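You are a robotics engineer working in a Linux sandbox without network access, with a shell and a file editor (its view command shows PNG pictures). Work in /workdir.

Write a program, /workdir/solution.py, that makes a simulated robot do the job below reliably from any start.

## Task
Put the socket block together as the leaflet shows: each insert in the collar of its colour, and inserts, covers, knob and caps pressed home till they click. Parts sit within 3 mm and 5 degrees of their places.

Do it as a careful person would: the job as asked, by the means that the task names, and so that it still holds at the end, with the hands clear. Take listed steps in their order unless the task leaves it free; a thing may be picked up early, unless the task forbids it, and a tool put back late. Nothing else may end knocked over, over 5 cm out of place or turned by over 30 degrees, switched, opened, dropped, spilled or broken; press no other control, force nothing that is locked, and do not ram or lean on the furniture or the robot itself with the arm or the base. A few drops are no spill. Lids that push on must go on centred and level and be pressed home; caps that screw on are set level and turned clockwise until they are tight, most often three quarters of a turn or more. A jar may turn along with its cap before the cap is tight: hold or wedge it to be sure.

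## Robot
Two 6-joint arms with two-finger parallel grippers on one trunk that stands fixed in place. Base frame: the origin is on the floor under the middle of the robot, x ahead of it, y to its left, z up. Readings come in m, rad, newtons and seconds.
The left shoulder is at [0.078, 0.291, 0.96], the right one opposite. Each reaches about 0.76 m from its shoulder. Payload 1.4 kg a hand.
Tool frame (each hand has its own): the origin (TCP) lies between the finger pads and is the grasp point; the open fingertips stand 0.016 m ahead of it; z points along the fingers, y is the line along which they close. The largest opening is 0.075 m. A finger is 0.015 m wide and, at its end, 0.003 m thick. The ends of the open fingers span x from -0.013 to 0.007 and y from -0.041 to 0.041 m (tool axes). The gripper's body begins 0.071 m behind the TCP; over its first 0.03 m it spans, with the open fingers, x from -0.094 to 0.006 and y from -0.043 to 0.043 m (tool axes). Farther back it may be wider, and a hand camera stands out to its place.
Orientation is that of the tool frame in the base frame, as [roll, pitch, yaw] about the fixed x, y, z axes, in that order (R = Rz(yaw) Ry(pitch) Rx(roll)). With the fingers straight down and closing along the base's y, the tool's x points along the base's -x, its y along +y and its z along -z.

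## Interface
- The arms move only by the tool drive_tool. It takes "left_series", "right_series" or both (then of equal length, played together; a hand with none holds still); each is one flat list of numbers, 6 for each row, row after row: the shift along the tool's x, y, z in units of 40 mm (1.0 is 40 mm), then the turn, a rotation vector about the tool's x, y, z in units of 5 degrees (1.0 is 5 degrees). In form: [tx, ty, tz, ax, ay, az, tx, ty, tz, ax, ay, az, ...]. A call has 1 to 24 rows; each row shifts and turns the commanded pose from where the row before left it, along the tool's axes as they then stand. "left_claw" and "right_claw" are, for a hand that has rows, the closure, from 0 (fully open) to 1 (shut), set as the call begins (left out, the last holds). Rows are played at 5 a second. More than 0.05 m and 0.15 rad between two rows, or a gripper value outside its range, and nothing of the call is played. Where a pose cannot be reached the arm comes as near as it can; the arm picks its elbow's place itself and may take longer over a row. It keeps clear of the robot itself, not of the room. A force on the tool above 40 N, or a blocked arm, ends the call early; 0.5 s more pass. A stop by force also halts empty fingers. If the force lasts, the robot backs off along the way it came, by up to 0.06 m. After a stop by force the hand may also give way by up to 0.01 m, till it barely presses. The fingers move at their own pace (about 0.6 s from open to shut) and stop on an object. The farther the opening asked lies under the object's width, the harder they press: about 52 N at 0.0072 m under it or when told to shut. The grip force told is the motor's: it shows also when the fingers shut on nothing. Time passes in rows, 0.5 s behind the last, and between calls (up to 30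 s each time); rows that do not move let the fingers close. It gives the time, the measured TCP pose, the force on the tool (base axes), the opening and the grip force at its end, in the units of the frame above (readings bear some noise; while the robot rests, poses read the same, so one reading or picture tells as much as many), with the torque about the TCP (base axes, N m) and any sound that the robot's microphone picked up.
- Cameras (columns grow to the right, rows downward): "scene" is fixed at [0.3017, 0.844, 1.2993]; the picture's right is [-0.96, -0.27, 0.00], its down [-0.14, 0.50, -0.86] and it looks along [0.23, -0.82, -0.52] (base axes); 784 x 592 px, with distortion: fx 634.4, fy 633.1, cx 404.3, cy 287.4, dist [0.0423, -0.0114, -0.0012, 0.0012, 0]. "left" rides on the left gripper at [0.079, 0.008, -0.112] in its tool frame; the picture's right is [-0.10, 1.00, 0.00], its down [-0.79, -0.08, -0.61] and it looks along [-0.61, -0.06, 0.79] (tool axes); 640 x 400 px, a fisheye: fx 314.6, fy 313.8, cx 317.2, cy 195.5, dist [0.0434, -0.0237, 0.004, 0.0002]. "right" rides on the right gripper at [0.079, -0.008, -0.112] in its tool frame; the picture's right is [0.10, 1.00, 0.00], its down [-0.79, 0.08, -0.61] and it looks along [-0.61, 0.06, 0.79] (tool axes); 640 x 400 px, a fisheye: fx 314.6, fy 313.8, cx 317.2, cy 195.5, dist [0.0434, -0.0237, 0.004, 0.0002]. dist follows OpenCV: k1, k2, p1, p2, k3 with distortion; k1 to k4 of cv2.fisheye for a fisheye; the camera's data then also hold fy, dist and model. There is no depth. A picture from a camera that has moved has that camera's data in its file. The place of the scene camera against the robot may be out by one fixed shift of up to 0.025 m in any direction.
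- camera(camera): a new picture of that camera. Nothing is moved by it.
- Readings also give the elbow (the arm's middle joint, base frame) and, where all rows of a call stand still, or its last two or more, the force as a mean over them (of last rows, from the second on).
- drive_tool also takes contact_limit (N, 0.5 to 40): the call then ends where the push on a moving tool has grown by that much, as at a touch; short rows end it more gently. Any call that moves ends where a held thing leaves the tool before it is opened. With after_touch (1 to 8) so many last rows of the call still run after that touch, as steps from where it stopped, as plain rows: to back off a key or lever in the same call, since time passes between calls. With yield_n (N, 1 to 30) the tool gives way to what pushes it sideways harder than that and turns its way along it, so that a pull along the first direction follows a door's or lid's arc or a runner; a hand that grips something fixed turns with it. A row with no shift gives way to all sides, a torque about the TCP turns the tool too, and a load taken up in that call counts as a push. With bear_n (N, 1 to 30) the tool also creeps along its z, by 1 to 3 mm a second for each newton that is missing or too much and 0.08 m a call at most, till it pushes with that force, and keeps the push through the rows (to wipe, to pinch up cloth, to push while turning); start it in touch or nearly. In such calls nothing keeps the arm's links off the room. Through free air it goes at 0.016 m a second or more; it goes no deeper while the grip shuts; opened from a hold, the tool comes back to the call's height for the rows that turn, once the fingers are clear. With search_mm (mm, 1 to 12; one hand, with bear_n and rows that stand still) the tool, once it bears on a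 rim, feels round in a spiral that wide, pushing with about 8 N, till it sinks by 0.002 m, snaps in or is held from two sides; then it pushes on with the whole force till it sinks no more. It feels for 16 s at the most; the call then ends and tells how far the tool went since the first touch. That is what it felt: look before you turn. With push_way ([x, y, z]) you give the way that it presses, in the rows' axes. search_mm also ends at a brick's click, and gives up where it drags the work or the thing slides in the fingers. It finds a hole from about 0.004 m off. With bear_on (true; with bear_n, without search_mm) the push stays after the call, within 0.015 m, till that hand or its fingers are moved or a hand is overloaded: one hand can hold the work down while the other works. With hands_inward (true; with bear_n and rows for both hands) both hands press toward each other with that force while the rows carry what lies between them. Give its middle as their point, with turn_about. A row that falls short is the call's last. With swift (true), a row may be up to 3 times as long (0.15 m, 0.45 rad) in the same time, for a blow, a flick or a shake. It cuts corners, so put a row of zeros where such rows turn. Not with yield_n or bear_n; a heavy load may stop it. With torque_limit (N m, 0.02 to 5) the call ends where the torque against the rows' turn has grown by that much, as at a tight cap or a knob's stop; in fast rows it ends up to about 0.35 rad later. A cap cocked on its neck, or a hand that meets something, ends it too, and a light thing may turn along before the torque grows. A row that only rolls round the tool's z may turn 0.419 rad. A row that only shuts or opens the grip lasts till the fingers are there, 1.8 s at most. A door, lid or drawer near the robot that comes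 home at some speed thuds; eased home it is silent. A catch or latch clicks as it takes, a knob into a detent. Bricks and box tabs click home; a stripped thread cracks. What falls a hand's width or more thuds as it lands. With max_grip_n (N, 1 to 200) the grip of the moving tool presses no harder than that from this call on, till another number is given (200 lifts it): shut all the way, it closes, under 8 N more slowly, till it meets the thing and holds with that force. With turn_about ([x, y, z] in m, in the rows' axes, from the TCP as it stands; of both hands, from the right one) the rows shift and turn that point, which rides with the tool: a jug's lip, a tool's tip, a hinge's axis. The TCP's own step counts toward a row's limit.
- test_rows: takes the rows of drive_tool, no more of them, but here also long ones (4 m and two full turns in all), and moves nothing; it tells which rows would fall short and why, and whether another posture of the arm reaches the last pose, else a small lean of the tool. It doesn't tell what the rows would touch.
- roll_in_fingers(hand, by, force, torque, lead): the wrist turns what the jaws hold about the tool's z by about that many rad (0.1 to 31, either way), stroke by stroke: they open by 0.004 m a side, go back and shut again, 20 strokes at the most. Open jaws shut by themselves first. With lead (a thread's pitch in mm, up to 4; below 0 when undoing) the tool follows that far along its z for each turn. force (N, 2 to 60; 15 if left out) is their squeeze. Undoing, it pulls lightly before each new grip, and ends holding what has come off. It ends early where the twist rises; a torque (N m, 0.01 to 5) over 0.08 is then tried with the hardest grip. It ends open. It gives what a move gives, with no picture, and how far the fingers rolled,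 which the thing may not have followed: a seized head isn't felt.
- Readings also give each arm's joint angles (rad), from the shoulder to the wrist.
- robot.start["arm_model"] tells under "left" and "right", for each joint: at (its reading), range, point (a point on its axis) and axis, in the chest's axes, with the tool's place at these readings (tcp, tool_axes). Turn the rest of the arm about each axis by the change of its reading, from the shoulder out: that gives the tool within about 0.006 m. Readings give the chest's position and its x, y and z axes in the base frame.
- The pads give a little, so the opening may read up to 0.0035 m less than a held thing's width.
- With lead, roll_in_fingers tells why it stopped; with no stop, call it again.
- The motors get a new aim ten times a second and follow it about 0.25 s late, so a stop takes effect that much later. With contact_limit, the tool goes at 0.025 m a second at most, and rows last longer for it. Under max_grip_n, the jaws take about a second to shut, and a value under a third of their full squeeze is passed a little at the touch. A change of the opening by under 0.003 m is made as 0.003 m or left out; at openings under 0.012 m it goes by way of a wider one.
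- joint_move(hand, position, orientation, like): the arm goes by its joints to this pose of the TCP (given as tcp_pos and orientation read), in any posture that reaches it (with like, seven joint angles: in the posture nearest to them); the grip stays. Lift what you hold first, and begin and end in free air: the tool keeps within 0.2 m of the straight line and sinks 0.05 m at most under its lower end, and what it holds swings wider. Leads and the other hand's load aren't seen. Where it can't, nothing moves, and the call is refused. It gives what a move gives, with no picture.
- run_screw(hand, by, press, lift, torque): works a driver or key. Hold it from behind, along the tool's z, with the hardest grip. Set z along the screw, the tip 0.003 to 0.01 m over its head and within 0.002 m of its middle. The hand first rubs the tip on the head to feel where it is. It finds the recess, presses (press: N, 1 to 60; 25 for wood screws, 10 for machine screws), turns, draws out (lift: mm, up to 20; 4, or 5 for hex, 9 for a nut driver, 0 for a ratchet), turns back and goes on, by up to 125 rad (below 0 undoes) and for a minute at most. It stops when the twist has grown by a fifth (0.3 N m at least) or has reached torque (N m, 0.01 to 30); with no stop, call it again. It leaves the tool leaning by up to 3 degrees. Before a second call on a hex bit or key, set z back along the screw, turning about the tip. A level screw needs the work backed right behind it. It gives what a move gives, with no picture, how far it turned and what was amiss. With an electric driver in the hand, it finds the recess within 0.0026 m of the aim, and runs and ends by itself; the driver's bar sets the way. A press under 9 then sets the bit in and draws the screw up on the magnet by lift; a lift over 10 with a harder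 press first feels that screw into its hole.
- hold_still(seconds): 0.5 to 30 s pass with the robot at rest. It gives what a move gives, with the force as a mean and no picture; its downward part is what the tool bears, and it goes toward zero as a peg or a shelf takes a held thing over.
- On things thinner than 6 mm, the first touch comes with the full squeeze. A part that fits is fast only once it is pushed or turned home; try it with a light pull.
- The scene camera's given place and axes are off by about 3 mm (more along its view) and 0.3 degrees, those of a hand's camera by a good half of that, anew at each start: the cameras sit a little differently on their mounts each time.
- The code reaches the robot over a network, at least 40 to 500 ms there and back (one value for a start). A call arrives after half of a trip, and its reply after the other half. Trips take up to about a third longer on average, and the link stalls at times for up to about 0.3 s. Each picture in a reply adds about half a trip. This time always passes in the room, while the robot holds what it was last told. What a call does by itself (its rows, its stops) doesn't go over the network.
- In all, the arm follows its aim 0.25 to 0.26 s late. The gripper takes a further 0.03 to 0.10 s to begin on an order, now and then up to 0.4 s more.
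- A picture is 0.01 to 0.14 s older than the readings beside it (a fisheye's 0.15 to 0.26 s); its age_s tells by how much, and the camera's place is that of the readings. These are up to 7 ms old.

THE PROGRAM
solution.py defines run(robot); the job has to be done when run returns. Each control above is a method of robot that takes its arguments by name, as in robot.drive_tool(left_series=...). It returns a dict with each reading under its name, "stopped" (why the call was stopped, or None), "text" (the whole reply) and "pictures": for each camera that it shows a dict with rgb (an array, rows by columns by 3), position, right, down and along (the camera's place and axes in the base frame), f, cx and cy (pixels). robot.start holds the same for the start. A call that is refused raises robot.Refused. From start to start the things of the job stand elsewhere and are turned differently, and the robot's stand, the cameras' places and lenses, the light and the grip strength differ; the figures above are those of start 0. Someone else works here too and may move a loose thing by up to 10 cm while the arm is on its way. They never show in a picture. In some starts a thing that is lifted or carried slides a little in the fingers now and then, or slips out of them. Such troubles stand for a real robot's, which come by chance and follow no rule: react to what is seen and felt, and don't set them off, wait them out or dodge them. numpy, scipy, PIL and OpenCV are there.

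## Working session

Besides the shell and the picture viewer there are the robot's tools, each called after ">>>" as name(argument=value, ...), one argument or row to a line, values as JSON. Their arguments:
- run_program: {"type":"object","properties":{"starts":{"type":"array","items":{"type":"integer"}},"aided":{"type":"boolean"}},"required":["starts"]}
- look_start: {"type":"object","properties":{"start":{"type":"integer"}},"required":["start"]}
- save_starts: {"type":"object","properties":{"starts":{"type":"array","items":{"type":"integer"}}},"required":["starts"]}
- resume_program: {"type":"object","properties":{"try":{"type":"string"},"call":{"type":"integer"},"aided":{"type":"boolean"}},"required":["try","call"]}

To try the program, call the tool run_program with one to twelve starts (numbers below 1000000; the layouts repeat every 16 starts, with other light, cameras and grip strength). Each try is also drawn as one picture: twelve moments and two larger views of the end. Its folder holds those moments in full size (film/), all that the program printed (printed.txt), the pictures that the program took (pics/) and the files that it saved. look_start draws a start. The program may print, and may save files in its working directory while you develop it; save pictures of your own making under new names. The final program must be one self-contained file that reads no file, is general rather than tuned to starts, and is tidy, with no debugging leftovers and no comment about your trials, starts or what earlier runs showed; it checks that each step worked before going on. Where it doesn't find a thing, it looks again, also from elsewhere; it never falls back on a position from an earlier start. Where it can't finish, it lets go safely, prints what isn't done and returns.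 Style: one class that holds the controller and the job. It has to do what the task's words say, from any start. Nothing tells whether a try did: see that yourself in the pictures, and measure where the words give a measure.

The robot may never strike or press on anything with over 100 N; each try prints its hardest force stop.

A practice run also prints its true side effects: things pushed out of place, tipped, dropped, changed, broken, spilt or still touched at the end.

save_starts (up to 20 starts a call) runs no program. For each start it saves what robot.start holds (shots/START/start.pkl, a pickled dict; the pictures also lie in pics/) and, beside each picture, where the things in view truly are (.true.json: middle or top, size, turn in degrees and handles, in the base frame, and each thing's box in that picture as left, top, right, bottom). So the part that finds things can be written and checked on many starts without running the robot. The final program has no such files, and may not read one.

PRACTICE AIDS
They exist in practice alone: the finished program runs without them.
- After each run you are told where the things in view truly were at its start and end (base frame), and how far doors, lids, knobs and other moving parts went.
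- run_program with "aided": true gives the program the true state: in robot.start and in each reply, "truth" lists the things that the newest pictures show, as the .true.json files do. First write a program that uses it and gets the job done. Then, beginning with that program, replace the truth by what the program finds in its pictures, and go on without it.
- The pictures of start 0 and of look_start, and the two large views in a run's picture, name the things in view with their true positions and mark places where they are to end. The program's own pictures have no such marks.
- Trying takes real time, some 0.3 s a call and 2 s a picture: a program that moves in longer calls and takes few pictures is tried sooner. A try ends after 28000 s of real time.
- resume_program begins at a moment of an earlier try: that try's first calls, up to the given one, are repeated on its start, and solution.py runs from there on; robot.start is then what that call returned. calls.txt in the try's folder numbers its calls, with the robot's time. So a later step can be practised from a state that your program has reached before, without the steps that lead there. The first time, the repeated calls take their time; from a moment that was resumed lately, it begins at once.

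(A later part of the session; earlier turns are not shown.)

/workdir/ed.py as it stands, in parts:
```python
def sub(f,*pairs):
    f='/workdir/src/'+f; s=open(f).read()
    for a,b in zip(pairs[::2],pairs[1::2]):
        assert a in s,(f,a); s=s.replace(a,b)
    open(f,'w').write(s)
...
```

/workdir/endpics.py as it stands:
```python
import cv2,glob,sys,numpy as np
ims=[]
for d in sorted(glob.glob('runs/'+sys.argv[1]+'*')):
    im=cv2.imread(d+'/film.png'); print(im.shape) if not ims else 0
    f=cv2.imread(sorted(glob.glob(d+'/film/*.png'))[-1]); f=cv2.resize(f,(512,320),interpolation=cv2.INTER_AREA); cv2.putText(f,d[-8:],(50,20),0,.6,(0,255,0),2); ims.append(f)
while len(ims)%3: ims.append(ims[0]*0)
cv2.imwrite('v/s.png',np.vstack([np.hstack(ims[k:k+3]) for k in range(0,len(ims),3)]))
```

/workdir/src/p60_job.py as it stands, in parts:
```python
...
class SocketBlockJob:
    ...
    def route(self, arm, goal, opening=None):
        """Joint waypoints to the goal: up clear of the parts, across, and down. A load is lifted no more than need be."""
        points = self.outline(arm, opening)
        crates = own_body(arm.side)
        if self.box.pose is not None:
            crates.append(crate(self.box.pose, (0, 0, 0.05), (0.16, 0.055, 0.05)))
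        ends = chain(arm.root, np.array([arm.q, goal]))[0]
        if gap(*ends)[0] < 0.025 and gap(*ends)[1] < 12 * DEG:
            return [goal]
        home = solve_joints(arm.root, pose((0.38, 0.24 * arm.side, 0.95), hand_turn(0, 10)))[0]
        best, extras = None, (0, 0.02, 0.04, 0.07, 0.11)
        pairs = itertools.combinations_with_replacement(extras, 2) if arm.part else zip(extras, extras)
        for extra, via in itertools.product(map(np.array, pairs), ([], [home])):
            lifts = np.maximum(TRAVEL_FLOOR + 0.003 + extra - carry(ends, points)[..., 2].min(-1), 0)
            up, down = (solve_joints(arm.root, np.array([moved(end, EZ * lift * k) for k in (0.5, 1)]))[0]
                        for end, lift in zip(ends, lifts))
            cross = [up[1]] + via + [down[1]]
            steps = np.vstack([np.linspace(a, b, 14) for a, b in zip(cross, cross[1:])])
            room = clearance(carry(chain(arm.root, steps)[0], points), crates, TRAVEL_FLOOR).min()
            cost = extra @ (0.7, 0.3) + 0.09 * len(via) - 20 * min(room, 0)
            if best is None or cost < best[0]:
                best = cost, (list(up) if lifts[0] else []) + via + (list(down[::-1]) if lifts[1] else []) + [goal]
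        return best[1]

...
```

```bash
cd /workdir && cat > /tmp/e.py <<'EOF'
from ed import *
sub('p60_job.py', "extra @ (0.7, 0.3) +", "extra.mean() +", "(0, 0.02, 0.04, 0.07, 0.11)", "(0, 0.02, 0.04, 0.055, 0.07, 0.11)")
EOF
PYTHONPATH=. python3 /tmp/e.py && ./build.sh final && python3 t55.py | tail -26 | cut -c1-24 | tr '\n' ' '; sed -n '/def route/,/return best/p' src/p60_job.py
```

```text
 [ 53.015  44.444  74.94  [ 53.064  46.296  77.60 [ 0.306 -0.189  0.827] [ [ 0.304 -0.189  0.853] [ [ 0.306 -0.189  0.877] [ [ 0.304 -0.189  0.903] [ [ 0.316 -0.186  0.9  ] [ [ 0.329 -0.182  0.898] [ [ 0.343 -0.177  0.895] [ [ 0.357 -0.17   0.893] [ [ 0.372 -0.163  0.89 ] [ [ 0.386 -0.153  0.888] [ [ 0.401 -0.142  0.887] [ [ 0.415 -0.13   0.886] [ [ 0.429 -0.116  0.885] [ [ 0.443 -0.1    0.885] [ [ 0.455 -0.082  0.885] [ [ 0.465 -0.064  0.886] [ [ 0.475 -0.043  0.887] [ [ 0.482 -0.022  0.889] [ [0.487 0.001 0.891] [ 0. [0.491 0.024 0.894] [ 0. [0.491 0.048 0.897] [ 0. [0.489 0.072 0.901] [ 0. [0.485 0.097 0.905] [ 0. [0.485 0.097 0.88 ] [ 0.     def route(self, arm, goal, opening=None):
        """Joint waypoints to the goal: up clear of the parts, across, and down. A load is lifted no more than need be."""
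        points = self.outline(arm, opening)
        crates = own_body(arm.side)
        if self.box.pose is not None:
            crates.append(crate(self.box.pose, (0, 0, 0.05), (0.16, 0.055, 0.05)))
        ends = chain(arm.root, np.array([arm.q, goal]))[0]
        if gap(*ends)[0] < 0.025 and gap(*ends)[1] < 12 * DEG:
            return [goal]
        home = solve_joints(arm.root, pose((0.38, 0.24 * arm.side, 0.95), hand_turn(0, 10)))[0]
        best, extras = None, (0, 0.02, 0.04, 0.055, 0.07, 0.11)
        pairs = itertools.combinations_with_replacement(extras, 2) if arm.part else zip(extras, extras)
        for extra, via in itertools.product(map(np.array, pairs), ([], [home])):
            lifts = np.maximum(TRAVEL_FLOOR + 0.003 + extra - carry(ends, points)[..., 2].min(-1), 0)
            up, down = (solve_joints(arm.root, np.array([moved(end, EZ * lift * k) for k in (0.5, 1)]))[0]
                        for end, lift in zip(ends, lifts))
            cross = [up[1]] + via + [down[1]]
            steps = np.vstack([np.linspace(a, b, 14) for a, b in zip(cross, cross[1:])])
            room = clearance(carry(chain(arm.root, steps)[0], points), crates, TRAVEL_FLOOR).min()
            cost = extra.mean() + 0.09 * len(via) - 20 * min(room, 0)
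            if best is None or cost < best[0]:
                best = cost, (list(up) if lifts[0] else []) + via + (list(down[::-1]) if lifts[1] else []) + [goal]
        return best[1]
```

```bash
cd /workdir && cat > /tmp/e.py <<'EOF'
from ed import *
sub('p60_job.py', "extra.mean() +", "extra @ (0.6, 0.4) +")
EOF
PYTHONPATH=. python3 /tmp/e.py && ./build.sh final && python3 t55.py | tail -24 | cut -c1-22 | tr '\n' ' '; python3 lint.py; awk 'length>128' solution.py; diff /tmp/final_062.py solution.py; cp solution.py /tmp/final_064.py; rm -rf /tmp/src_064; cp -r src /tmp/src_064
```

```text
 [ 53.064  46.296  77. [ 0.304 -0.189  0.845] [ 0.304 -0.189  0.888] [ 0.317 -0.186  0.886] [ 0.33  -0.182  0.884] [ 0.345 -0.177  0.882] [ 0.359 -0.17   0.881] [ 0.374 -0.162  0.88 ] [ 0.389 -0.153  0.879] [ 0.404 -0.142  0.879] [ 0.418 -0.129  0.879] [ 0.432 -0.115  0.88 ] [ 0.445 -0.099  0.881] [ 0.457 -0.081  0.883] [ 0.467 -0.062  0.886] [ 0.476 -0.042  0.889] [ 0.484 -0.021  0.893] [0.489 0.002 0.898] [  [0.491 0.025 0.902] [  [0.492 0.049 0.908] [  [0.49  0.073 0.914] [  [0.485 0.097 0.92 ] [  [0.485 0.097 0.887] [  [0.485 0.097 0.855] [  unused globals {'run'}
unused methods ['__init__']
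unused fields set()
1007c1007
<         """Joint waypoints to the goal: up clear of the parts, across, and down."""
---
>         """Joint waypoints to the goal: up clear of the parts, across, and down. A load is lifted no more than need be."""
1016,1017c1016,1018
<         best = None
<         for extra, via in itertools.product((0, 0.02, 0.04, 0.07, 0.11), ([], [home])):
---
>         best, extras = None, (0, 0.02, 0.04, 0.055, 0.07, 0.11)
>         pairs = itertools.combinations_with_replacement(extras, 2) if arm.part else zip(extras, extras)
>         for extra, via in itertools.product(map(np.array, pairs), ([], [home])):
1024c1025
<             cost = extra + 0.09 * len(via) - 20 * min(room, 0)
---
>             cost = extra @ (0.6, 0.4) + 0.09 * len(via) - 20 * min(room, 0)
1747a1749
>                 print(f"Pressing the {part.name} again, as a catch has sprung.")
1795c1797
<         part.clicks, troubles = self.clicks, []
---
>         part.clicks, troubles = self.clicks, 0
1803,1804c1805,1806
<                 troubles.append(trouble)
<                 if len(troubles) > 12:
---
>                 troubles += 1
>                 if troubles > 12:
1805a1808
>                 print(f"Trying the {part.name} again, as {trouble}.")
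```

>>> run_program(
  starts=[280,281,282,283,284,285,286,287,288,289,290,292],
)

```text
start 280: the program ran to its end; ended at 661 s after 400 calls; force stops 0; side effects: none; picture: runs/065_start280/film.png
truly, at the start (base frame, m): wall box middle [0.572, -0.034, 0.777], turned -86.0 degrees; cover frame middle [0.496, 0.184, 0.765], turned 4.0 degrees; switch insert middle [0.462, 0.096, 0.773], turned -63.0 degrees; socket insert middle [0.582, -0.286, 0.768], turned 94.0 degrees; timer insert middle [0.426, -0.165, 0.773], turned -54.0 degrees; switch cover middle [0.445, -0.035, 0.76], turned 16.0 degrees; socket cover middle [0.394, 0.06, 0.762], turned -86.0 degrees; timer cover middle [0.421, -0.315, 0.758], turned -159.0 degrees; timer knob middle [0.368, -0.041, 0.76], turned 139.0 degrees; blanking cap middle [0.632, -0.229, 0.763], turned 89.0 degrees; blanking cap middle [0.522, -0.324, 0.751], turned 39.0 degrees; brown parts board middle [0.497, -0.024, 0.751], turned -86.0 degrees
truly, at the end (base frame, m): wall box middle [0.571, -0.035, 0.777], turned -86.0 degrees; cover frame middle [0.572, -0.035, 0.802], turned 94.0 degrees; switch cover middle [0.567, 0.036, 0.814], turned 94.0 degrees; socket cover middle [0.571, -0.035, 0.817], turned -87.0 degrees; timer cover middle [0.576, -0.105, 0.818], turned -86.0 degrees; timer knob middle [0.576, -0.105, 0.829], turned 133.0 degrees; blanking cap middle [0.564, 0.094, 0.801], turned 85.0 degrees; blanking cap middle [0.58, -0.163, 0.801], turned 63.0 degrees; tart middle [0.616, 0.466, 0.754], turned 90.0 degrees; tart middle [0.616, 0.383, 0.754], turned 147.0 degrees
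truly, parts that move: pizza box left front ear turns from 90 (shut) to 0 (open) degrees: -0 at the start, -0 to -0 on the way, -0 at the end
Trying the frame again, as it does not sit in its place.

start 281: the program ran to its end; ended at 946 s after 473 calls; force stops 0; side effects: none; picture: runs/065_start281/film.png
truly, at the start (base frame, m): wall box middle [0.587, 0.112, 0.777], turned -91.0 degrees; cover frame middle [0.53, 0.336, 0.765], turned -1.0 degrees; switch insert middle [0.374, 0.025, 0.773], turned 114.0 degrees; socket insert middle [0.457, 0.09, 0.773], turned 121.0 degrees; timer insert middle [0.395, -0.227, 0.761], turned 12.0 degrees; switch cover middle [0.385, 0.119, 0.76], turned -97.0 degrees; socket cover middle [0.426, 0.245, 0.762], turned -118.0 degrees; timer cover middle [0.545, -0.232, 0.752], turned 156.0 degrees; timer knob middle [0.374, -0.068, 0.76], turned 17.0 degrees; blanking cap middle [0.616, -0.141, 0.751], turned -40.0 degrees; blanking cap middle [0.453, -0.237, 0.751], turned -78.0 degrees; tart middle [0.616, 0.483, 0.754], turned 147.0 degrees; tart middle [0.616, 0.566, 0.754], turned 90.0 degrees; brown parts board middle [0.513, 0.129, 0.751], turned -91.0 degrees
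truly, at the end (base frame, m): wall box middle [0.586, 0.112, 0.777], turned -91.0 degrees; cover frame middle [0.586, 0.111, 0.802], turned -91.0 degrees; switch cover middle [0.588, 0.183, 0.814], turned -91.0 degrees; socket cover middle [0.586, 0.112, 0.817], turned -91.0 degrees; timer cover middle [0.584, 0.041, 0.818], turned -92.0 degrees; timer knob middle [0.584, 0.041, 0.829], turned 36.0 degrees; blanking cap middle [0.589, 0.241, 0.8], turned -104.0 degrees; blanking cap middle [0.583, -0.017, 0.8], turned -50.0 degrees; tart middle [0.616, 0.483, 0.754], turned 147.0 degrees; tart middle [0.616, 0.566, 0.754], turned 90.0 degrees
Trying the timer cover again, as it would not go in.

start 282: the program ran to its end; ended at 704 s after 400 calls; force stops 0; side effects: none; picture: runs/065_start282/film.png
truly, at the start (base frame, m): wall box middle [0.571, 0.039, 0.777], turned -83.0 degrees; cover frame middle [0.482, 0.252, 0.765], turned 7.0 degrees; switch insert middle [0.391, -0.096, 0.773], turned 177.0 degrees; socket insert middle [0.496, -0.084, 0.773], turned 4.0 degrees; timer insert middle [0.481, 0.043, 0.773], turned -83.0 degrees; switch cover middle [0.399, 0.032, 0.76], turned -83.0 degrees; socket cover middle [0.387, 0.122, 0.762], turned -83.0 degrees; timer cover middle [0.391, -0.171, 0.764], turned -41.0 degrees; timer knob middle [0.492, -0.308, 0.748], turned 18.0 degrees; blanking cap middle [0.644, -0.173, 0.763], turned 28.0 degrees; blanking cap middle [0.391, -0.026, 0.763], turned 82.0 degrees; brown parts board middle [0.496, 0.045, 0.751], turned -83.0 degrees
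truly, at the end (base frame, m): wall box middle [0.571, 0.039, 0.777], turned -83.0 degrees; cover frame middle [0.57, 0.039, 0.802], turned 97.0 degrees; switch cover middle [0.562, 0.11, 0.814], turned -83.0 degrees; socket cover middle [0.571, 0.039, 0.817], turned -83.0 degrees; timer cover middle [0.579, -0.032, 0.818], turned -83.0 degrees; timer knob middle [0.579, -0.032, 0.829], turned 56.0 degrees; blanking cap middle [0.587, -0.089, 0.801], turned 64.0 degrees; blanking cap middle [0.555, 0.167, 0.8], turned 111.0 degrees; tart middle [0.616, 0.433, 0.754], turned 147.0 degrees; tart middle [0.616, 0.516, 0.754], turned 90.0 degrees; pizza box left front ear middle [0.581, 0.664, 0.741], turned to -0.0 degrees (shut 90.0, open 0.0)
truly, parts that move: pizza box left front ear turns from 90 (shut) to 0 (open) degrees: -0 at the start, -0 to -0 on the way, -0 at the end

start 283: the program ran to its end; ended at 825 s after 436 calls; force stops 0; side effects: none; picture: runs/065_start283/film.png
truly, at the start (base frame, m): wall box middle [0.608, -0.078, 0.775], turned -87.0 degrees; cover frame middle [0.481, 0.23, 0.765], turned 0.0 degrees; switch insert middle [0.454, 0.107, 0.773], turned -90.0 degrees; socket insert middle [0.535, 0.13, 0.773], turned -37.0 degrees; timer insert middle [0.477, -0.129, 0.773], turned 30.0 degrees; switch cover middle [0.317, 0.03, 0.757], turned 99.0 degrees; socket cover middle [0.369, 0.138, 0.762], turned 170.0 degrees; timer cover middle [0.438, 0.013, 0.764], turned 89.0 degrees; timer knob middle [0.379, -0.283, 0.748], turned 26.0 degrees; blanking cap middle [0.478, -0.286, 0.751], turned 2.0 degrees; blanking cap middle [0.54, -0.286, 0.751], turned -96.0 degrees; tart middle [0.566,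 0.433, 0.754], turned 147.0 degrees; tart middle [0.566, 0.516, 0.754], turned 90.0 degrees; brown parts board middle [0.47, 0.022, 0.751], turned -90.0 degrees; pizza box left front ear middle [0.531, 0.664, 0.741], turned to -0.0 degrees (shut 90.0, open 0.0); tart middle [0.65, 0.432, 0.754], turned -99.0 degrees
truly, at the end (base frame, m): wall box middle [0.608, -0.079, 0.775], turned -87.0 degrees; cover frame middle [0.611, -0.079, 0.8], turned 93.0 degrees; switch cover middle [0.609, -0.008, 0.812], turned 92.0 degrees; socket cover middle [0.613, -0.079, 0.814], turned 93.0 degrees; timer cover middle [0.616, -0.15, 0.815], turned 92.0 degrees; timer knob middle [0.617, -0.15, 0.826], turned -12.0 degrees; blanking cap middle [0.605, 0.05, 0.798], turned 88.0 degrees; blanking cap middle [0.616, -0.208, 0.797], turned -74.0 degrees; tart middle [0.566, 0.433, 0.754], turned 147.0 degrees; tart middle [0.566, 0.516, 0.754], turned 90.0 degrees; pizza box left front ear middle [0.531, 0.664, 0.741], turned to -0.0 degrees (shut 90.0, open 0.0); tart middle [0.65, 0.432, 0.754], turned -99.0 degrees; tart middle [0.65, 0.515, 0.754], turned -156.0 degrees; baking tray middle [0.65, 0.474, 0.744], turned 90.0 degrees
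truly, parts that move: pizza box left front ear turns from 90 (shut) to 0 (open) degrees: -0 at the start, -0 to -0 on the way, -0 at the end

start 284: the program ran to its end; ended at 821 s after 458 calls; force stops 0; side effects: none; picture: runs/065_start284/film.png
truly, at the start (base frame, m): wall box middle [0.477, -0.039, 0.777], turned -90.0 degrees; cover frame middle [0.415, 0.184, 0.765], turned 0.0 degrees; switch insert middle [0.389, 0.049, 0.773], turned -90.0 degrees; socket insert middle [0.378, -0.329, 0.761], turned -56.0 degrees; timer insert middle [0.369, -0.026, 0.773], turned -21.0 degrees; switch cover middle [0.281, -0.022, 0.76], turned 26.0 degrees; socket cover middle [0.251, 0.065, 0.759], turned 104.0 degrees; timer cover middle [0.512, -0.287, 0.761], turned -71.0 degrees; timer knob middle [0.284, -0.262, 0.76], turned -142.0 degrees; blanking cap middle [0.335, -0.211, 0.763], turned -72.0 degrees; blanking cap middle [0.272, -0.215, 0.763], turned -105.0 degrees; brown parts board middle [0.403, -0.024, 0.751], turned -90.0 degrees
truly, at the end (base frame, m): wall box middle [0.477, -0.039, 0.777], turned -90.0 degrees; cover frame middle [0.477, -0.039, 0.802], turned 90.0 degrees; switch cover middle [0.477, 0.032, 0.814], turned 90.0 degrees; socket cover middle [0.477, -0.039, 0.817], turned 90.0 degrees; timer cover middle [0.477, -0.11, 0.818], turned 90.0 degrees; timer knob middle [0.477, -0.11, 0.829], turned 72.0 degrees; blanking cap middle [0.477, 0.09, 0.8], turned -103.0 degrees; blanking cap middle [0.477, -0.168, 0.8], turned 74.0 degrees; tart middle [0.516, 0.466, 0.754], turned 90.0 degrees; tart middle [0.516, 0.383, 0.754], turned 147.0 degrees; pizza box left front ear middle [0.481,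 0.614, 0.741], turned to -0.0 degrees (shut 90.0, open 0.0); tart middle [0.6, 0.465, 0.754], turned -156.0 degrees; tart middle [0.6, 0.382, 0.754], turned -99.0 degrees; baking tray middle [0.6, 0.424, 0.744], turned 90.0 degrees; pizza box inner wall middle [0.6, 0.565, 0.741], turned to 0.0 degrees (shut 90.0, open 0.0); pizza box wall top middle [0.6, 0.59, 0.741], turned to 0.0 degrees (shut 90.0, open 0.0)
truly, parts that move: pizza box left front ear turns from 90 (shut) to 0 (open) degrees: -0 at the start, -0 to -0 on the way, -0 at the end; pizza box inner wall turns from 90 (shut) to 0 (open) degrees: 0 at the start, 0 to 0 on the way, 0 at the end; pizza box wall top turns from 90 (shut) to 0 (open) degrees: 0 at the start, 0 to 0 on the way, 0 at the end
Trying the frame again, as it does not sit in its place.

start 285: the program ran to its end; ended at 954 s after 443 calls; force stops 0; side effects: none; picture: runs/065_start285/film.png
truly, at the start (base frame, m): wall box middle [0.527, -0.027, 0.777], turned -91.0 degrees; cover frame middle [0.468, 0.197, 0.765], turned -1.0 degrees; switch insert middle [0.439, 0.075, 0.773], turned -91.0 degrees; socket insert middle [0.428, -0.043, 0.773], turned -114.0 degrees; timer insert middle [0.296, -0.106, 0.769], turned 2.0 degrees; switch cover middle [0.324, -0.017, 0.76], turned -95.0 degrees; socket cover middle [0.356, 0.081, 0.762], turned -91.0 degrees; timer cover middle [0.547, -0.249, 0.764], turned -67.0 degrees; timer knob middle [0.321, -0.204, 0.76], turned -171.0 degrees; blanking cap middle [0.332, -0.3, 0.752], turned 96.0 degrees; blanking cap middle [0.417, -0.343, 0.751], turned 38.0 degrees; brown parts board middle [0.453, -0.01, 0.751], turned -91.0 degrees
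truly, at the end (base frame, m): wall box middle [0.527, -0.027, 0.777], turned -91.0 degrees; cover frame middle [0.526, -0.027, 0.802], turned 89.0 degrees; switch cover middle [0.528, 0.045, 0.814], turned -91.0 degrees; socket cover middle [0.526, -0.027, 0.817], turned -91.0 degrees; timer cover middle [0.525, -0.098, 0.818], turned -91.0 degrees; timer knob middle [0.525, -0.098, 0.829], turned 135.0 degrees; blanking cap middle [0.528, 0.102, 0.801], turned 59.0 degrees; blanking cap middle [0.525, -0.156, 0.801], turned 89.0 degrees; tart middle [0.516, 0.466, 0.754], turned 90.0 degrees; tart middle [0.516, 0.383, 0.754], turned 147.0 degrees; tart middle [0.6, 0.465, 0.754], turned -156.0 degrees; tart middle [0.6, 0.382, 0.754], turned -99.0 degrees; baking tray middle [0.6, 0.424, 0.744], turned 90.0 degrees; pizza box inner wall middle [0.6, 0.565, 0.741], turned to 0.0 degrees (shut 90.0, open 0.0); pizza box wall top middle [0.6, 0.59, 0.741], turned to 0.0 degrees (shut 90.0, open 0.0); pizza box front wall middle [0.6, 0.616, 0.741], turned to -0.0 degrees (shut 90.0, open 0.0)
truly, parts that move: pizza box left front ear turns from 90 (shut) to 0 (open) degrees: -0 at the start, -0 to -0 on the way, -0 at the end; pizza box inner wall turns from 90 (shut) to 0 (open) degrees: 0 at the start, 0 to 0 on the way, 0 at the end; pizza box wall top turns from 90 (shut) to 0 (open) degrees: 0 at the start, 0 to 0 on the way, 0 at the end; pizza box front wall turns from 90 (shut) to 0 (open) degrees: -0 at the start, -0 to -0 on the way, -0 at the end
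Trying the timer cover again, as it would not go in.

start 286: the program ran to its end; ended at 721 s after 444 calls; force stops 0; side effects: none; picture: runs/065_start286/film.png
truly, at the start (base frame, m): wall box middle [0.565, 0.129, 0.777], turned -97.0 degrees; cover frame middle [0.532, 0.358, 0.765], turned -7.0 degrees; switch insert middle [0.49, 0.239, 0.773], turned -97.0 degrees; socket insert middle [0.598, -0.08, 0.773], turned 40.0 degrees; timer insert middle [0.369, 0.07, 0.773], turned -151.0 degrees; switch cover middle [0.357, 0.173, 0.76], turned -177.0 degrees; socket cover middle [0.378, 0.271, 0.762], turned -89.0 degrees; timer cover middle [0.446, -0.002, 0.764], turned -30.0 degrees; timer knob middle [0.393, -0.072, 0.76], turned 45.0 degrees; blanking cap middle [0.46, -0.111, 0.751], turned -67.0 degrees; blanking cap middle [0.45, 0.127, 0.763], turned 152.0 degrees; brown parts board middle [0.494, 0.153, 0.751], turned -97.0 degrees; tart middle [0.566, 0.483, 0.754], turned 147.0 degrees
truly, at the end (base frame, m): wall box middle [0.565, 0.129, 0.777], turned -97.0 degrees; cover frame middle [0.565, 0.129, 0.802], turned -97.0 degrees; switch cover middle [0.574, 0.199, 0.814], turned -97.0 degrees; socket cover middle [0.565, 0.129, 0.817], turned -98.0 degrees; timer cover middle [0.556, 0.058, 0.818], turned -97.0 degrees; timer knob middle [0.556, 0.058, 0.829], turned 58.0 degrees; blanking cap middle [0.582, 0.257, 0.801], turned -47.0 degrees; blanking cap middle [0.549, 0.001, 0.801], turned 144.0 degrees; tart middle [0.566, 0.483, 0.754], turned 147.0 degrees; tart middle [0.566, 0.566, 0.754], turned 90.0 degrees; brown parts board middle [0.494, 0.153, 0.751], turned -97.0 degrees; tart middle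 [0.65, 0.483, 0.754], turned -99.0 degrees; baking tray middle [0.65, 0.524, 0.744], turned 90.0 degrees; tart middle [0.65, 0.566, 0.754], turned -156.0 degrees
truly, parts that move: pizza box left front ear turns from 90 (shut) to 0 (open) degrees: -0 at the start, -0 to -0 on the way, -0 at the end
Trying the timer cover again, as it would not go in.

start 287: the program ran to its end; ended at 1201 s after 548 calls; force stops 0; side effects: none; picture: runs/065_start287/film.png
truly, at the start (base frame, m): wall box middle [0.584, 0.095, 0.777], turned -90.0 degrees; cover frame middle [0.522, 0.318, 0.765], turned 0.0 degrees; switch insert middle [0.483, -0.058, 0.773], turned 14.0 degrees; socket insert middle [0.447, -0.173, 0.761], turned -37.0 degrees; timer insert middle [0.495, 0.11, 0.773], turned -90.0 degrees; switch cover middle [0.361, 0.165, 0.758], turned 165.0 degrees; socket cover middle [0.507, 0.412, 0.75], turned -17.0 degrees; timer cover middle [0.446, 0.021, 0.764], turned -20.0 degrees; timer knob middle [0.319, -0.138, 0.748], turned -68.0 degrees; blanking cap middle [0.425, -0.043, 0.763], turned 0.0 degrees; blanking cap middle [0.686, -0.135, 0.751], turned 17.0 degrees; brown parts board middle [0.51, 0.11, 0.751], turned -90.0 degrees
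truly, at the end (base frame, m): wall box middle [0.581, 0.094, 0.777], turned -91.0 degrees; cover frame middle [0.581, 0.094, 0.802], turned -91.0 degrees; switch cover middle [0.582, 0.165, 0.814], turned -91.0 degrees; socket cover middle [0.581, 0.094, 0.817], turned -91.0 degrees; timer cover middle [0.579, 0.023, 0.818], turned -91.0 degrees; timer knob middle [0.579, 0.023, 0.829], turned 129.0 degrees; blanking cap middle [0.583, 0.223, 0.801], turned -32.0 degrees; blanking cap middle [0.578, -0.035, 0.8], turned 48.0 degrees; tart middle [0.616, 0.533, 0.754], turned 147.0 degrees; tart middle [0.616, 0.616, 0.754], turned 90.0 degrees
Trying the frame again, as it slipped out of the fingers.
Trying the knob again, as it would not go in.

start 288: the program ran to its end; ended at 1021 s after 505 calls; force stops 0; side effects: none; picture: runs/065_start288/film.png
truly, at the start (base frame, m): wall box middle [0.596, 0.132, 0.777], turned -98.0 degrees; cover frame middle [0.564, 0.362, 0.765], turned -8.0 degrees; switch insert middle [0.521, 0.243, 0.773], turned -98.0 degrees; socket insert middle [0.38, 0.081, 0.773], turned 39.0 degrees; timer insert middle [0.383, -0.1, 0.768], turned -52.0 degrees; switch cover middle [0.452, 0.175, 0.76], turned 153.0 degrees; socket cover middle [0.4, 0.275, 0.762], turned -139.0 degrees; timer cover middle [0.499, -0.197, 0.752], turned -166.0 degrees; timer knob middle [0.601, -0.093, 0.76], turned -136.0 degrees; blanking cap middle [0.622, -0.183, 0.751], turned -112.0 degrees; blanking cap middle [0.413, -0.042, 0.763], turned 59.0 degrees; brown parts board middle [0.525, 0.157, 0.751], turned -98.0 degrees
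truly, at the end (base frame, m): wall box middle [0.596, 0.132, 0.777], turned -98.0 degrees; cover frame middle [0.595, 0.132, 0.802], turned -98.0 degrees; switch cover middle [0.605, 0.203, 0.814], turned 82.0 degrees; socket cover middle [0.596, 0.132, 0.817], turned -98.0 degrees; timer cover middle [0.586, 0.062, 0.818], turned 82.0 degrees; timer knob middle [0.586, 0.062, 0.829], turned -177.0 degrees; blanking cap middle [0.613, 0.26, 0.8], turned -81.0 degrees; blanking cap middle [0.578, 0.005, 0.8], turned 49.0 degrees; tart middle [0.616, 0.533, 0.754], turned 147.0 degrees; brown parts board middle [0.524, 0.157, 0.751], turned -98.0 degrees
Trying the timer cover again, as it would not go in.

start 289: the program ran to its end; ended at 832 s after 465 calls; force stops 0; side effects: none; picture: runs/065_start289/film.png
truly, at the start (base frame, m): wall box middle [0.611, 0.056, 0.777], turned -89.0 degrees; cover frame middle [0.545, 0.278, 0.765], turned 1.0 degrees; switch insert middle [0.514, 0.133, 0.773], turned -68.0 degrees; socket insert middle [0.357, -0.03, 0.76], turned -106.0 degrees; timer insert middle [0.465, -0.035, 0.773], turned 115.0 degrees; switch cover middle [0.415, 0.076, 0.76], turned 48.0 degrees; socket cover middle [0.437, 0.158, 0.762], turned -89.0 degrees; timer cover middle [0.439, -0.21, 0.759], turned -135.0 degrees; timer knob middle [0.554, -0.232, 0.748], turned -115.0 degrees; blanking cap middle [0.525, -0.045, 0.763], turned -171.0 degrees; blanking cap middle [0.64, -0.154, 0.763], turned -61.0 degrees; brown parts board middle [0.536, 0.07, 0.751], turned -89.0 degrees
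truly, at the end (base frame, m): wall box middle [0.609, 0.056, 0.777], turned -89.0 degrees; cover frame middle [0.608, 0.056, 0.802], turned 91.0 degrees; switch cover middle [0.608, 0.127, 0.814], turned 91.0 degrees; socket cover middle [0.609, 0.056, 0.817], turned -89.0 degrees; timer cover middle [0.609, -0.015, 0.818], turned 90.0 degrees; timer knob middle [0.609, -0.015, 0.829], turned -110.0 degrees; blanking cap middle [0.607, 0.185, 0.8], turned 130.0 degrees; blanking cap middle [0.61, -0.073, 0.8], turned -60.0 degrees; tart middle [0.616, 0.483, 0.754], turned 147.0 degrees; tart middle [0.616, 0.566, 0.754], turned 90.0 degrees
Pressing the timer insert again, as a catch has sprung.
Pressing the switch insert again, as a catch has sprung.
Pressing the socket insert again, as a catch has sprung.
Trying the timer cover again, as it would not go in.

start 290: the program ran to its end; ended at 818 s after 426 calls; force stops 0; side effects: none; picture: runs/065_start290/film.png
truly, at the start (base frame, m): wall box middle [0.58, -0.054, 0.777], turned -88.0 degrees; cover frame middle [0.488, 0.211, 0.765], turned -1.0 degrees; switch insert middle [0.428, 0.105, 0.773], turned 114.0 degrees; socket insert middle [0.382, -0.278, 0.761], turned 149.0 degrees; timer insert middle [0.427, 0.304, 0.761], turned -161.0 degrees; switch cover middle [0.376, 0.004, 0.76], turned -91.0 degrees; socket cover middle [0.332, 0.121, 0.762], turned 104.0 degrees; timer cover middle [0.337, -0.087, 0.764], turned -113.0 degrees; timer knob middle [0.434, 0.01, 0.76], turned -6.0 degrees; blanking cap middle [0.485, -0.23, 0.763], turned 59.0 degrees; blanking cap middle [0.29, -0.204, 0.751], turned -75.0 degrees; brown parts board middle [0.474, 0.003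, 0.751], turned -91.0 degrees
truly, at the end (base frame, m): wall box middle [0.58, -0.054, 0.777], turned -88.0 degrees; cover frame middle [0.579, -0.054, 0.802], turned 92.0 degrees; switch cover middle [0.577, 0.017, 0.814], turned -88.0 degrees; socket cover middle [0.58, -0.054, 0.817], turned 93.0 degrees; timer cover middle [0.583, -0.125, 0.818], turned -88.0 degrees; timer knob middle [0.583, -0.125, 0.829], turned -18.0 degrees; blanking cap middle [0.585, -0.183, 0.8], turned 86.0 degrees; blanking cap middle [0.574, 0.074, 0.8], turned 58.0 degrees; tart middle [0.566, 0.433, 0.754], turned 147.0 degrees; tart middle [0.65, 0.432, 0.754], turned -99.0 degrees; tart middle [0.65, 0.515, 0.754], turned -156.0 degrees; baking tray middle [0.65, 0.474, 0.744], turned 90.0 degrees
truly, parts that move: pizza box left front ear turns from 90 (shut) to 0 (open) degrees: -0 at the start, -0 to -0 on the way, -0 at the end

start 292: the program ran to its end; ended at 837 s after 468 calls; force stops 0; side effects: none; picture: runs/065_start292/film.png
truly, at the start (base frame, m): wall box middle [0.484, 0.095, 0.777], turned -90.0 degrees; cover frame middle [0.422, 0.318, 0.765], turned 0.0 degrees; switch insert middle [0.391, 0.405, 0.761], turned 64.0 degrees; socket insert middle [0.306, -0.187, 0.76], turned 164.0 degrees; timer insert middle [0.257, 0.291, 0.77], turned 12.0 degrees; switch cover middle [0.334, 0.117, 0.76], turned -117.0 degrees; socket cover middle [0.382, 0.215, 0.762], turned -114.0 degrees; timer cover middle [0.259, 0.008, 0.761], turned -70.0 degrees; timer knob middle [0.442, -0.166, 0.748], turned 118.0 degrees; blanking cap middle [0.234, -0.062, 0.751], turned 169.0 degrees; blanking cap middle [0.37, -0.026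, 0.763], turned -67.0 degrees; brown parts board middle [0.41, 0.11, 0.751], turned -90.0 degrees; tart middle [0.516, 0.533, 0.754], turned 147.0 degrees; tart middle [0.6, 0.533, 0.754], turned -99.0 degrees; tart middle [0.516, 0.616, 0.754], turned 90.0 degrees
truly, at the end (base frame, m): wall box middle [0.484, 0.095, 0.777], turned -90.0 degrees; cover frame middle [0.483, 0.095, 0.802], turned -90.0 degrees; switch cover middle [0.484, 0.167, 0.814], turned -90.0 degrees; socket cover middle [0.484, 0.095, 0.817], turned 90.0 degrees; timer cover middle [0.484, 0.024, 0.818], turned -90.0 degrees; timer knob middle [0.484, 0.024, 0.829], turned 76.0 degrees; blanking cap middle [0.484, -0.034, 0.8], turned 58.0 degrees; blanking cap middle [0.484, 0.224, 0.8], turned 171.0 degrees; tart middle [0.516, 0.533, 0.754], turned 147.0 degrees; baking tray middle [0.6, 0.574, 0.744], turned 90.0 degrees; brown parts board middle [0.41, 0.11, 0.751], turned -90.0 degrees
truly, parts that move: pizza box left front ear turns from 90 (shut) to 0 (open) degrees: -0 at the start, -0 to -0 on the way, -0 at the end
Trying the socket cover again, as it was not where it had been.
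Trying the timer cover again, as it would not go in.
```

```bash
cd /workdir && cmp solution.py /tmp/final_064.py && echo same && python3 lint.py; wc -l solution.py; python3 endpics.py 065; ls v | head -30
```

```text
same
unused globals {'run'}
unused methods ['__init__']
unused fields set()
1835 solution.py
(1000, 1280, 3)
a.png
a.txt
b.png
b.txt
cal16.pkl
cal17.pkl
cal18.pkl
cal19.pkl
cal20.pkl
cal21.pkl
cal22.pkl
cal23.pkl
cal24.pkl
cal25.pkl
cal26.pkl
cal27.pkl
cal28.pkl
cal29.pkl
cal30.pkl
cal31.pkl
dev.log
feat.pkl
hyp0.pkl
hyp1.pkl
obs.pkl
obs16.pkl
obs17.pkl
obs18.pkl
obs19.pkl
obs20.pkl
```

View /workdir/v/s.png

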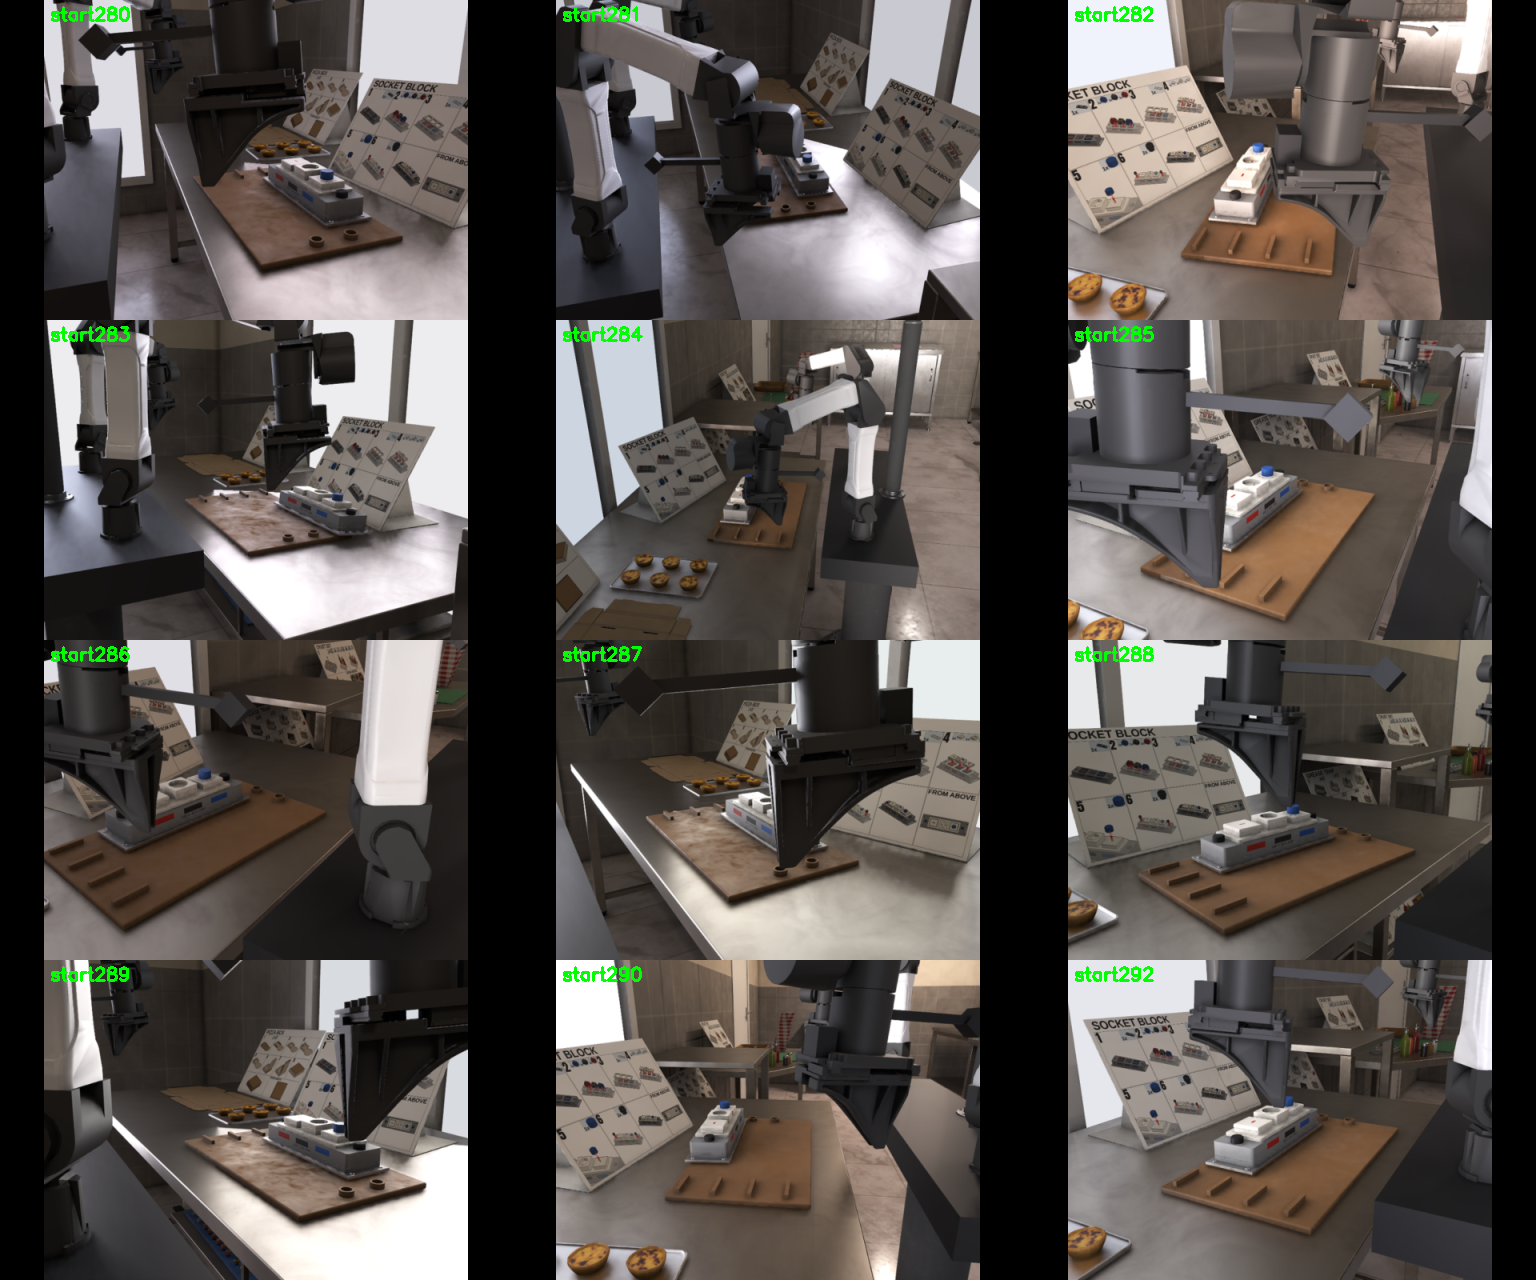

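```bash
cd /workdir && grep -n -i -E "start [0-9]|trial|try [0-9]|run [0-9]|debug|open\(|pickle|imwrite|truth" solution.py | head -20; sed -n 1,60p solution.py
```

```text
"""Puts the socket block together: inserts, frame, covers, knob and caps, in the leaflet's order."""
import itertools
from collections import Counter
from contextlib import suppress
from types import SimpleNamespace as Record

import cv2
import numpy as np
from scipy.optimize import least_squares
from scipy.sparse import csr_matrix
from scipy.spatial import ConvexHull
from scipy.spatial.transform import Rotation

MM = 0.001
DEG = np.pi / 180
EX, EY, EZ = np.eye(3)
HANDS = ("left", "right")


# ---------------------------------------------------------------- poses (4 x 4 matrices)

def unit(v):
    return v / (np.linalg.norm(v, axis=-1, keepdims=True) + 1e-12)


def rot(vector):
    return cv2.Rodrigues(np.asarray(vector, float))[0]


def rotvec(matrix):
    return Rotation.from_matrix(matrix[:3, :3]).as_rotvec()


def pose(place=(0, 0, 0), turn=np.eye(3)):
    out = np.eye(4)
    out[:3, :3], out[:3, 3] = turn, place
    return out


def spin(axis, degrees):
    return pose(turn=rot(axis * degrees * DEG))


def inv(p):
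    return pose(-p[:3, :3].T @ p[:3, 3], p[:3, :3].T)


def carry(p, points):
    """The points, given in the frame of pose p (or of a stack of poses), in the outer frame."""
    return points @ np.swapaxes(p[..., :3, :3], -1, -2) + p[..., None, :3, 3]


def moved(p, shift):
    return pose(p[:3, 3] + shift, p[:3, :3])


def gap(a, b):
    """Distance and angle between two poses."""
    cosine = (np.sum(a[:3, :3] * b[:3, :3]) - 1) / 2
    return np.linalg.norm(a[:3, 3] - b[:3, 3]), np.arccos(np.clip(cosine, -1, 1))
```

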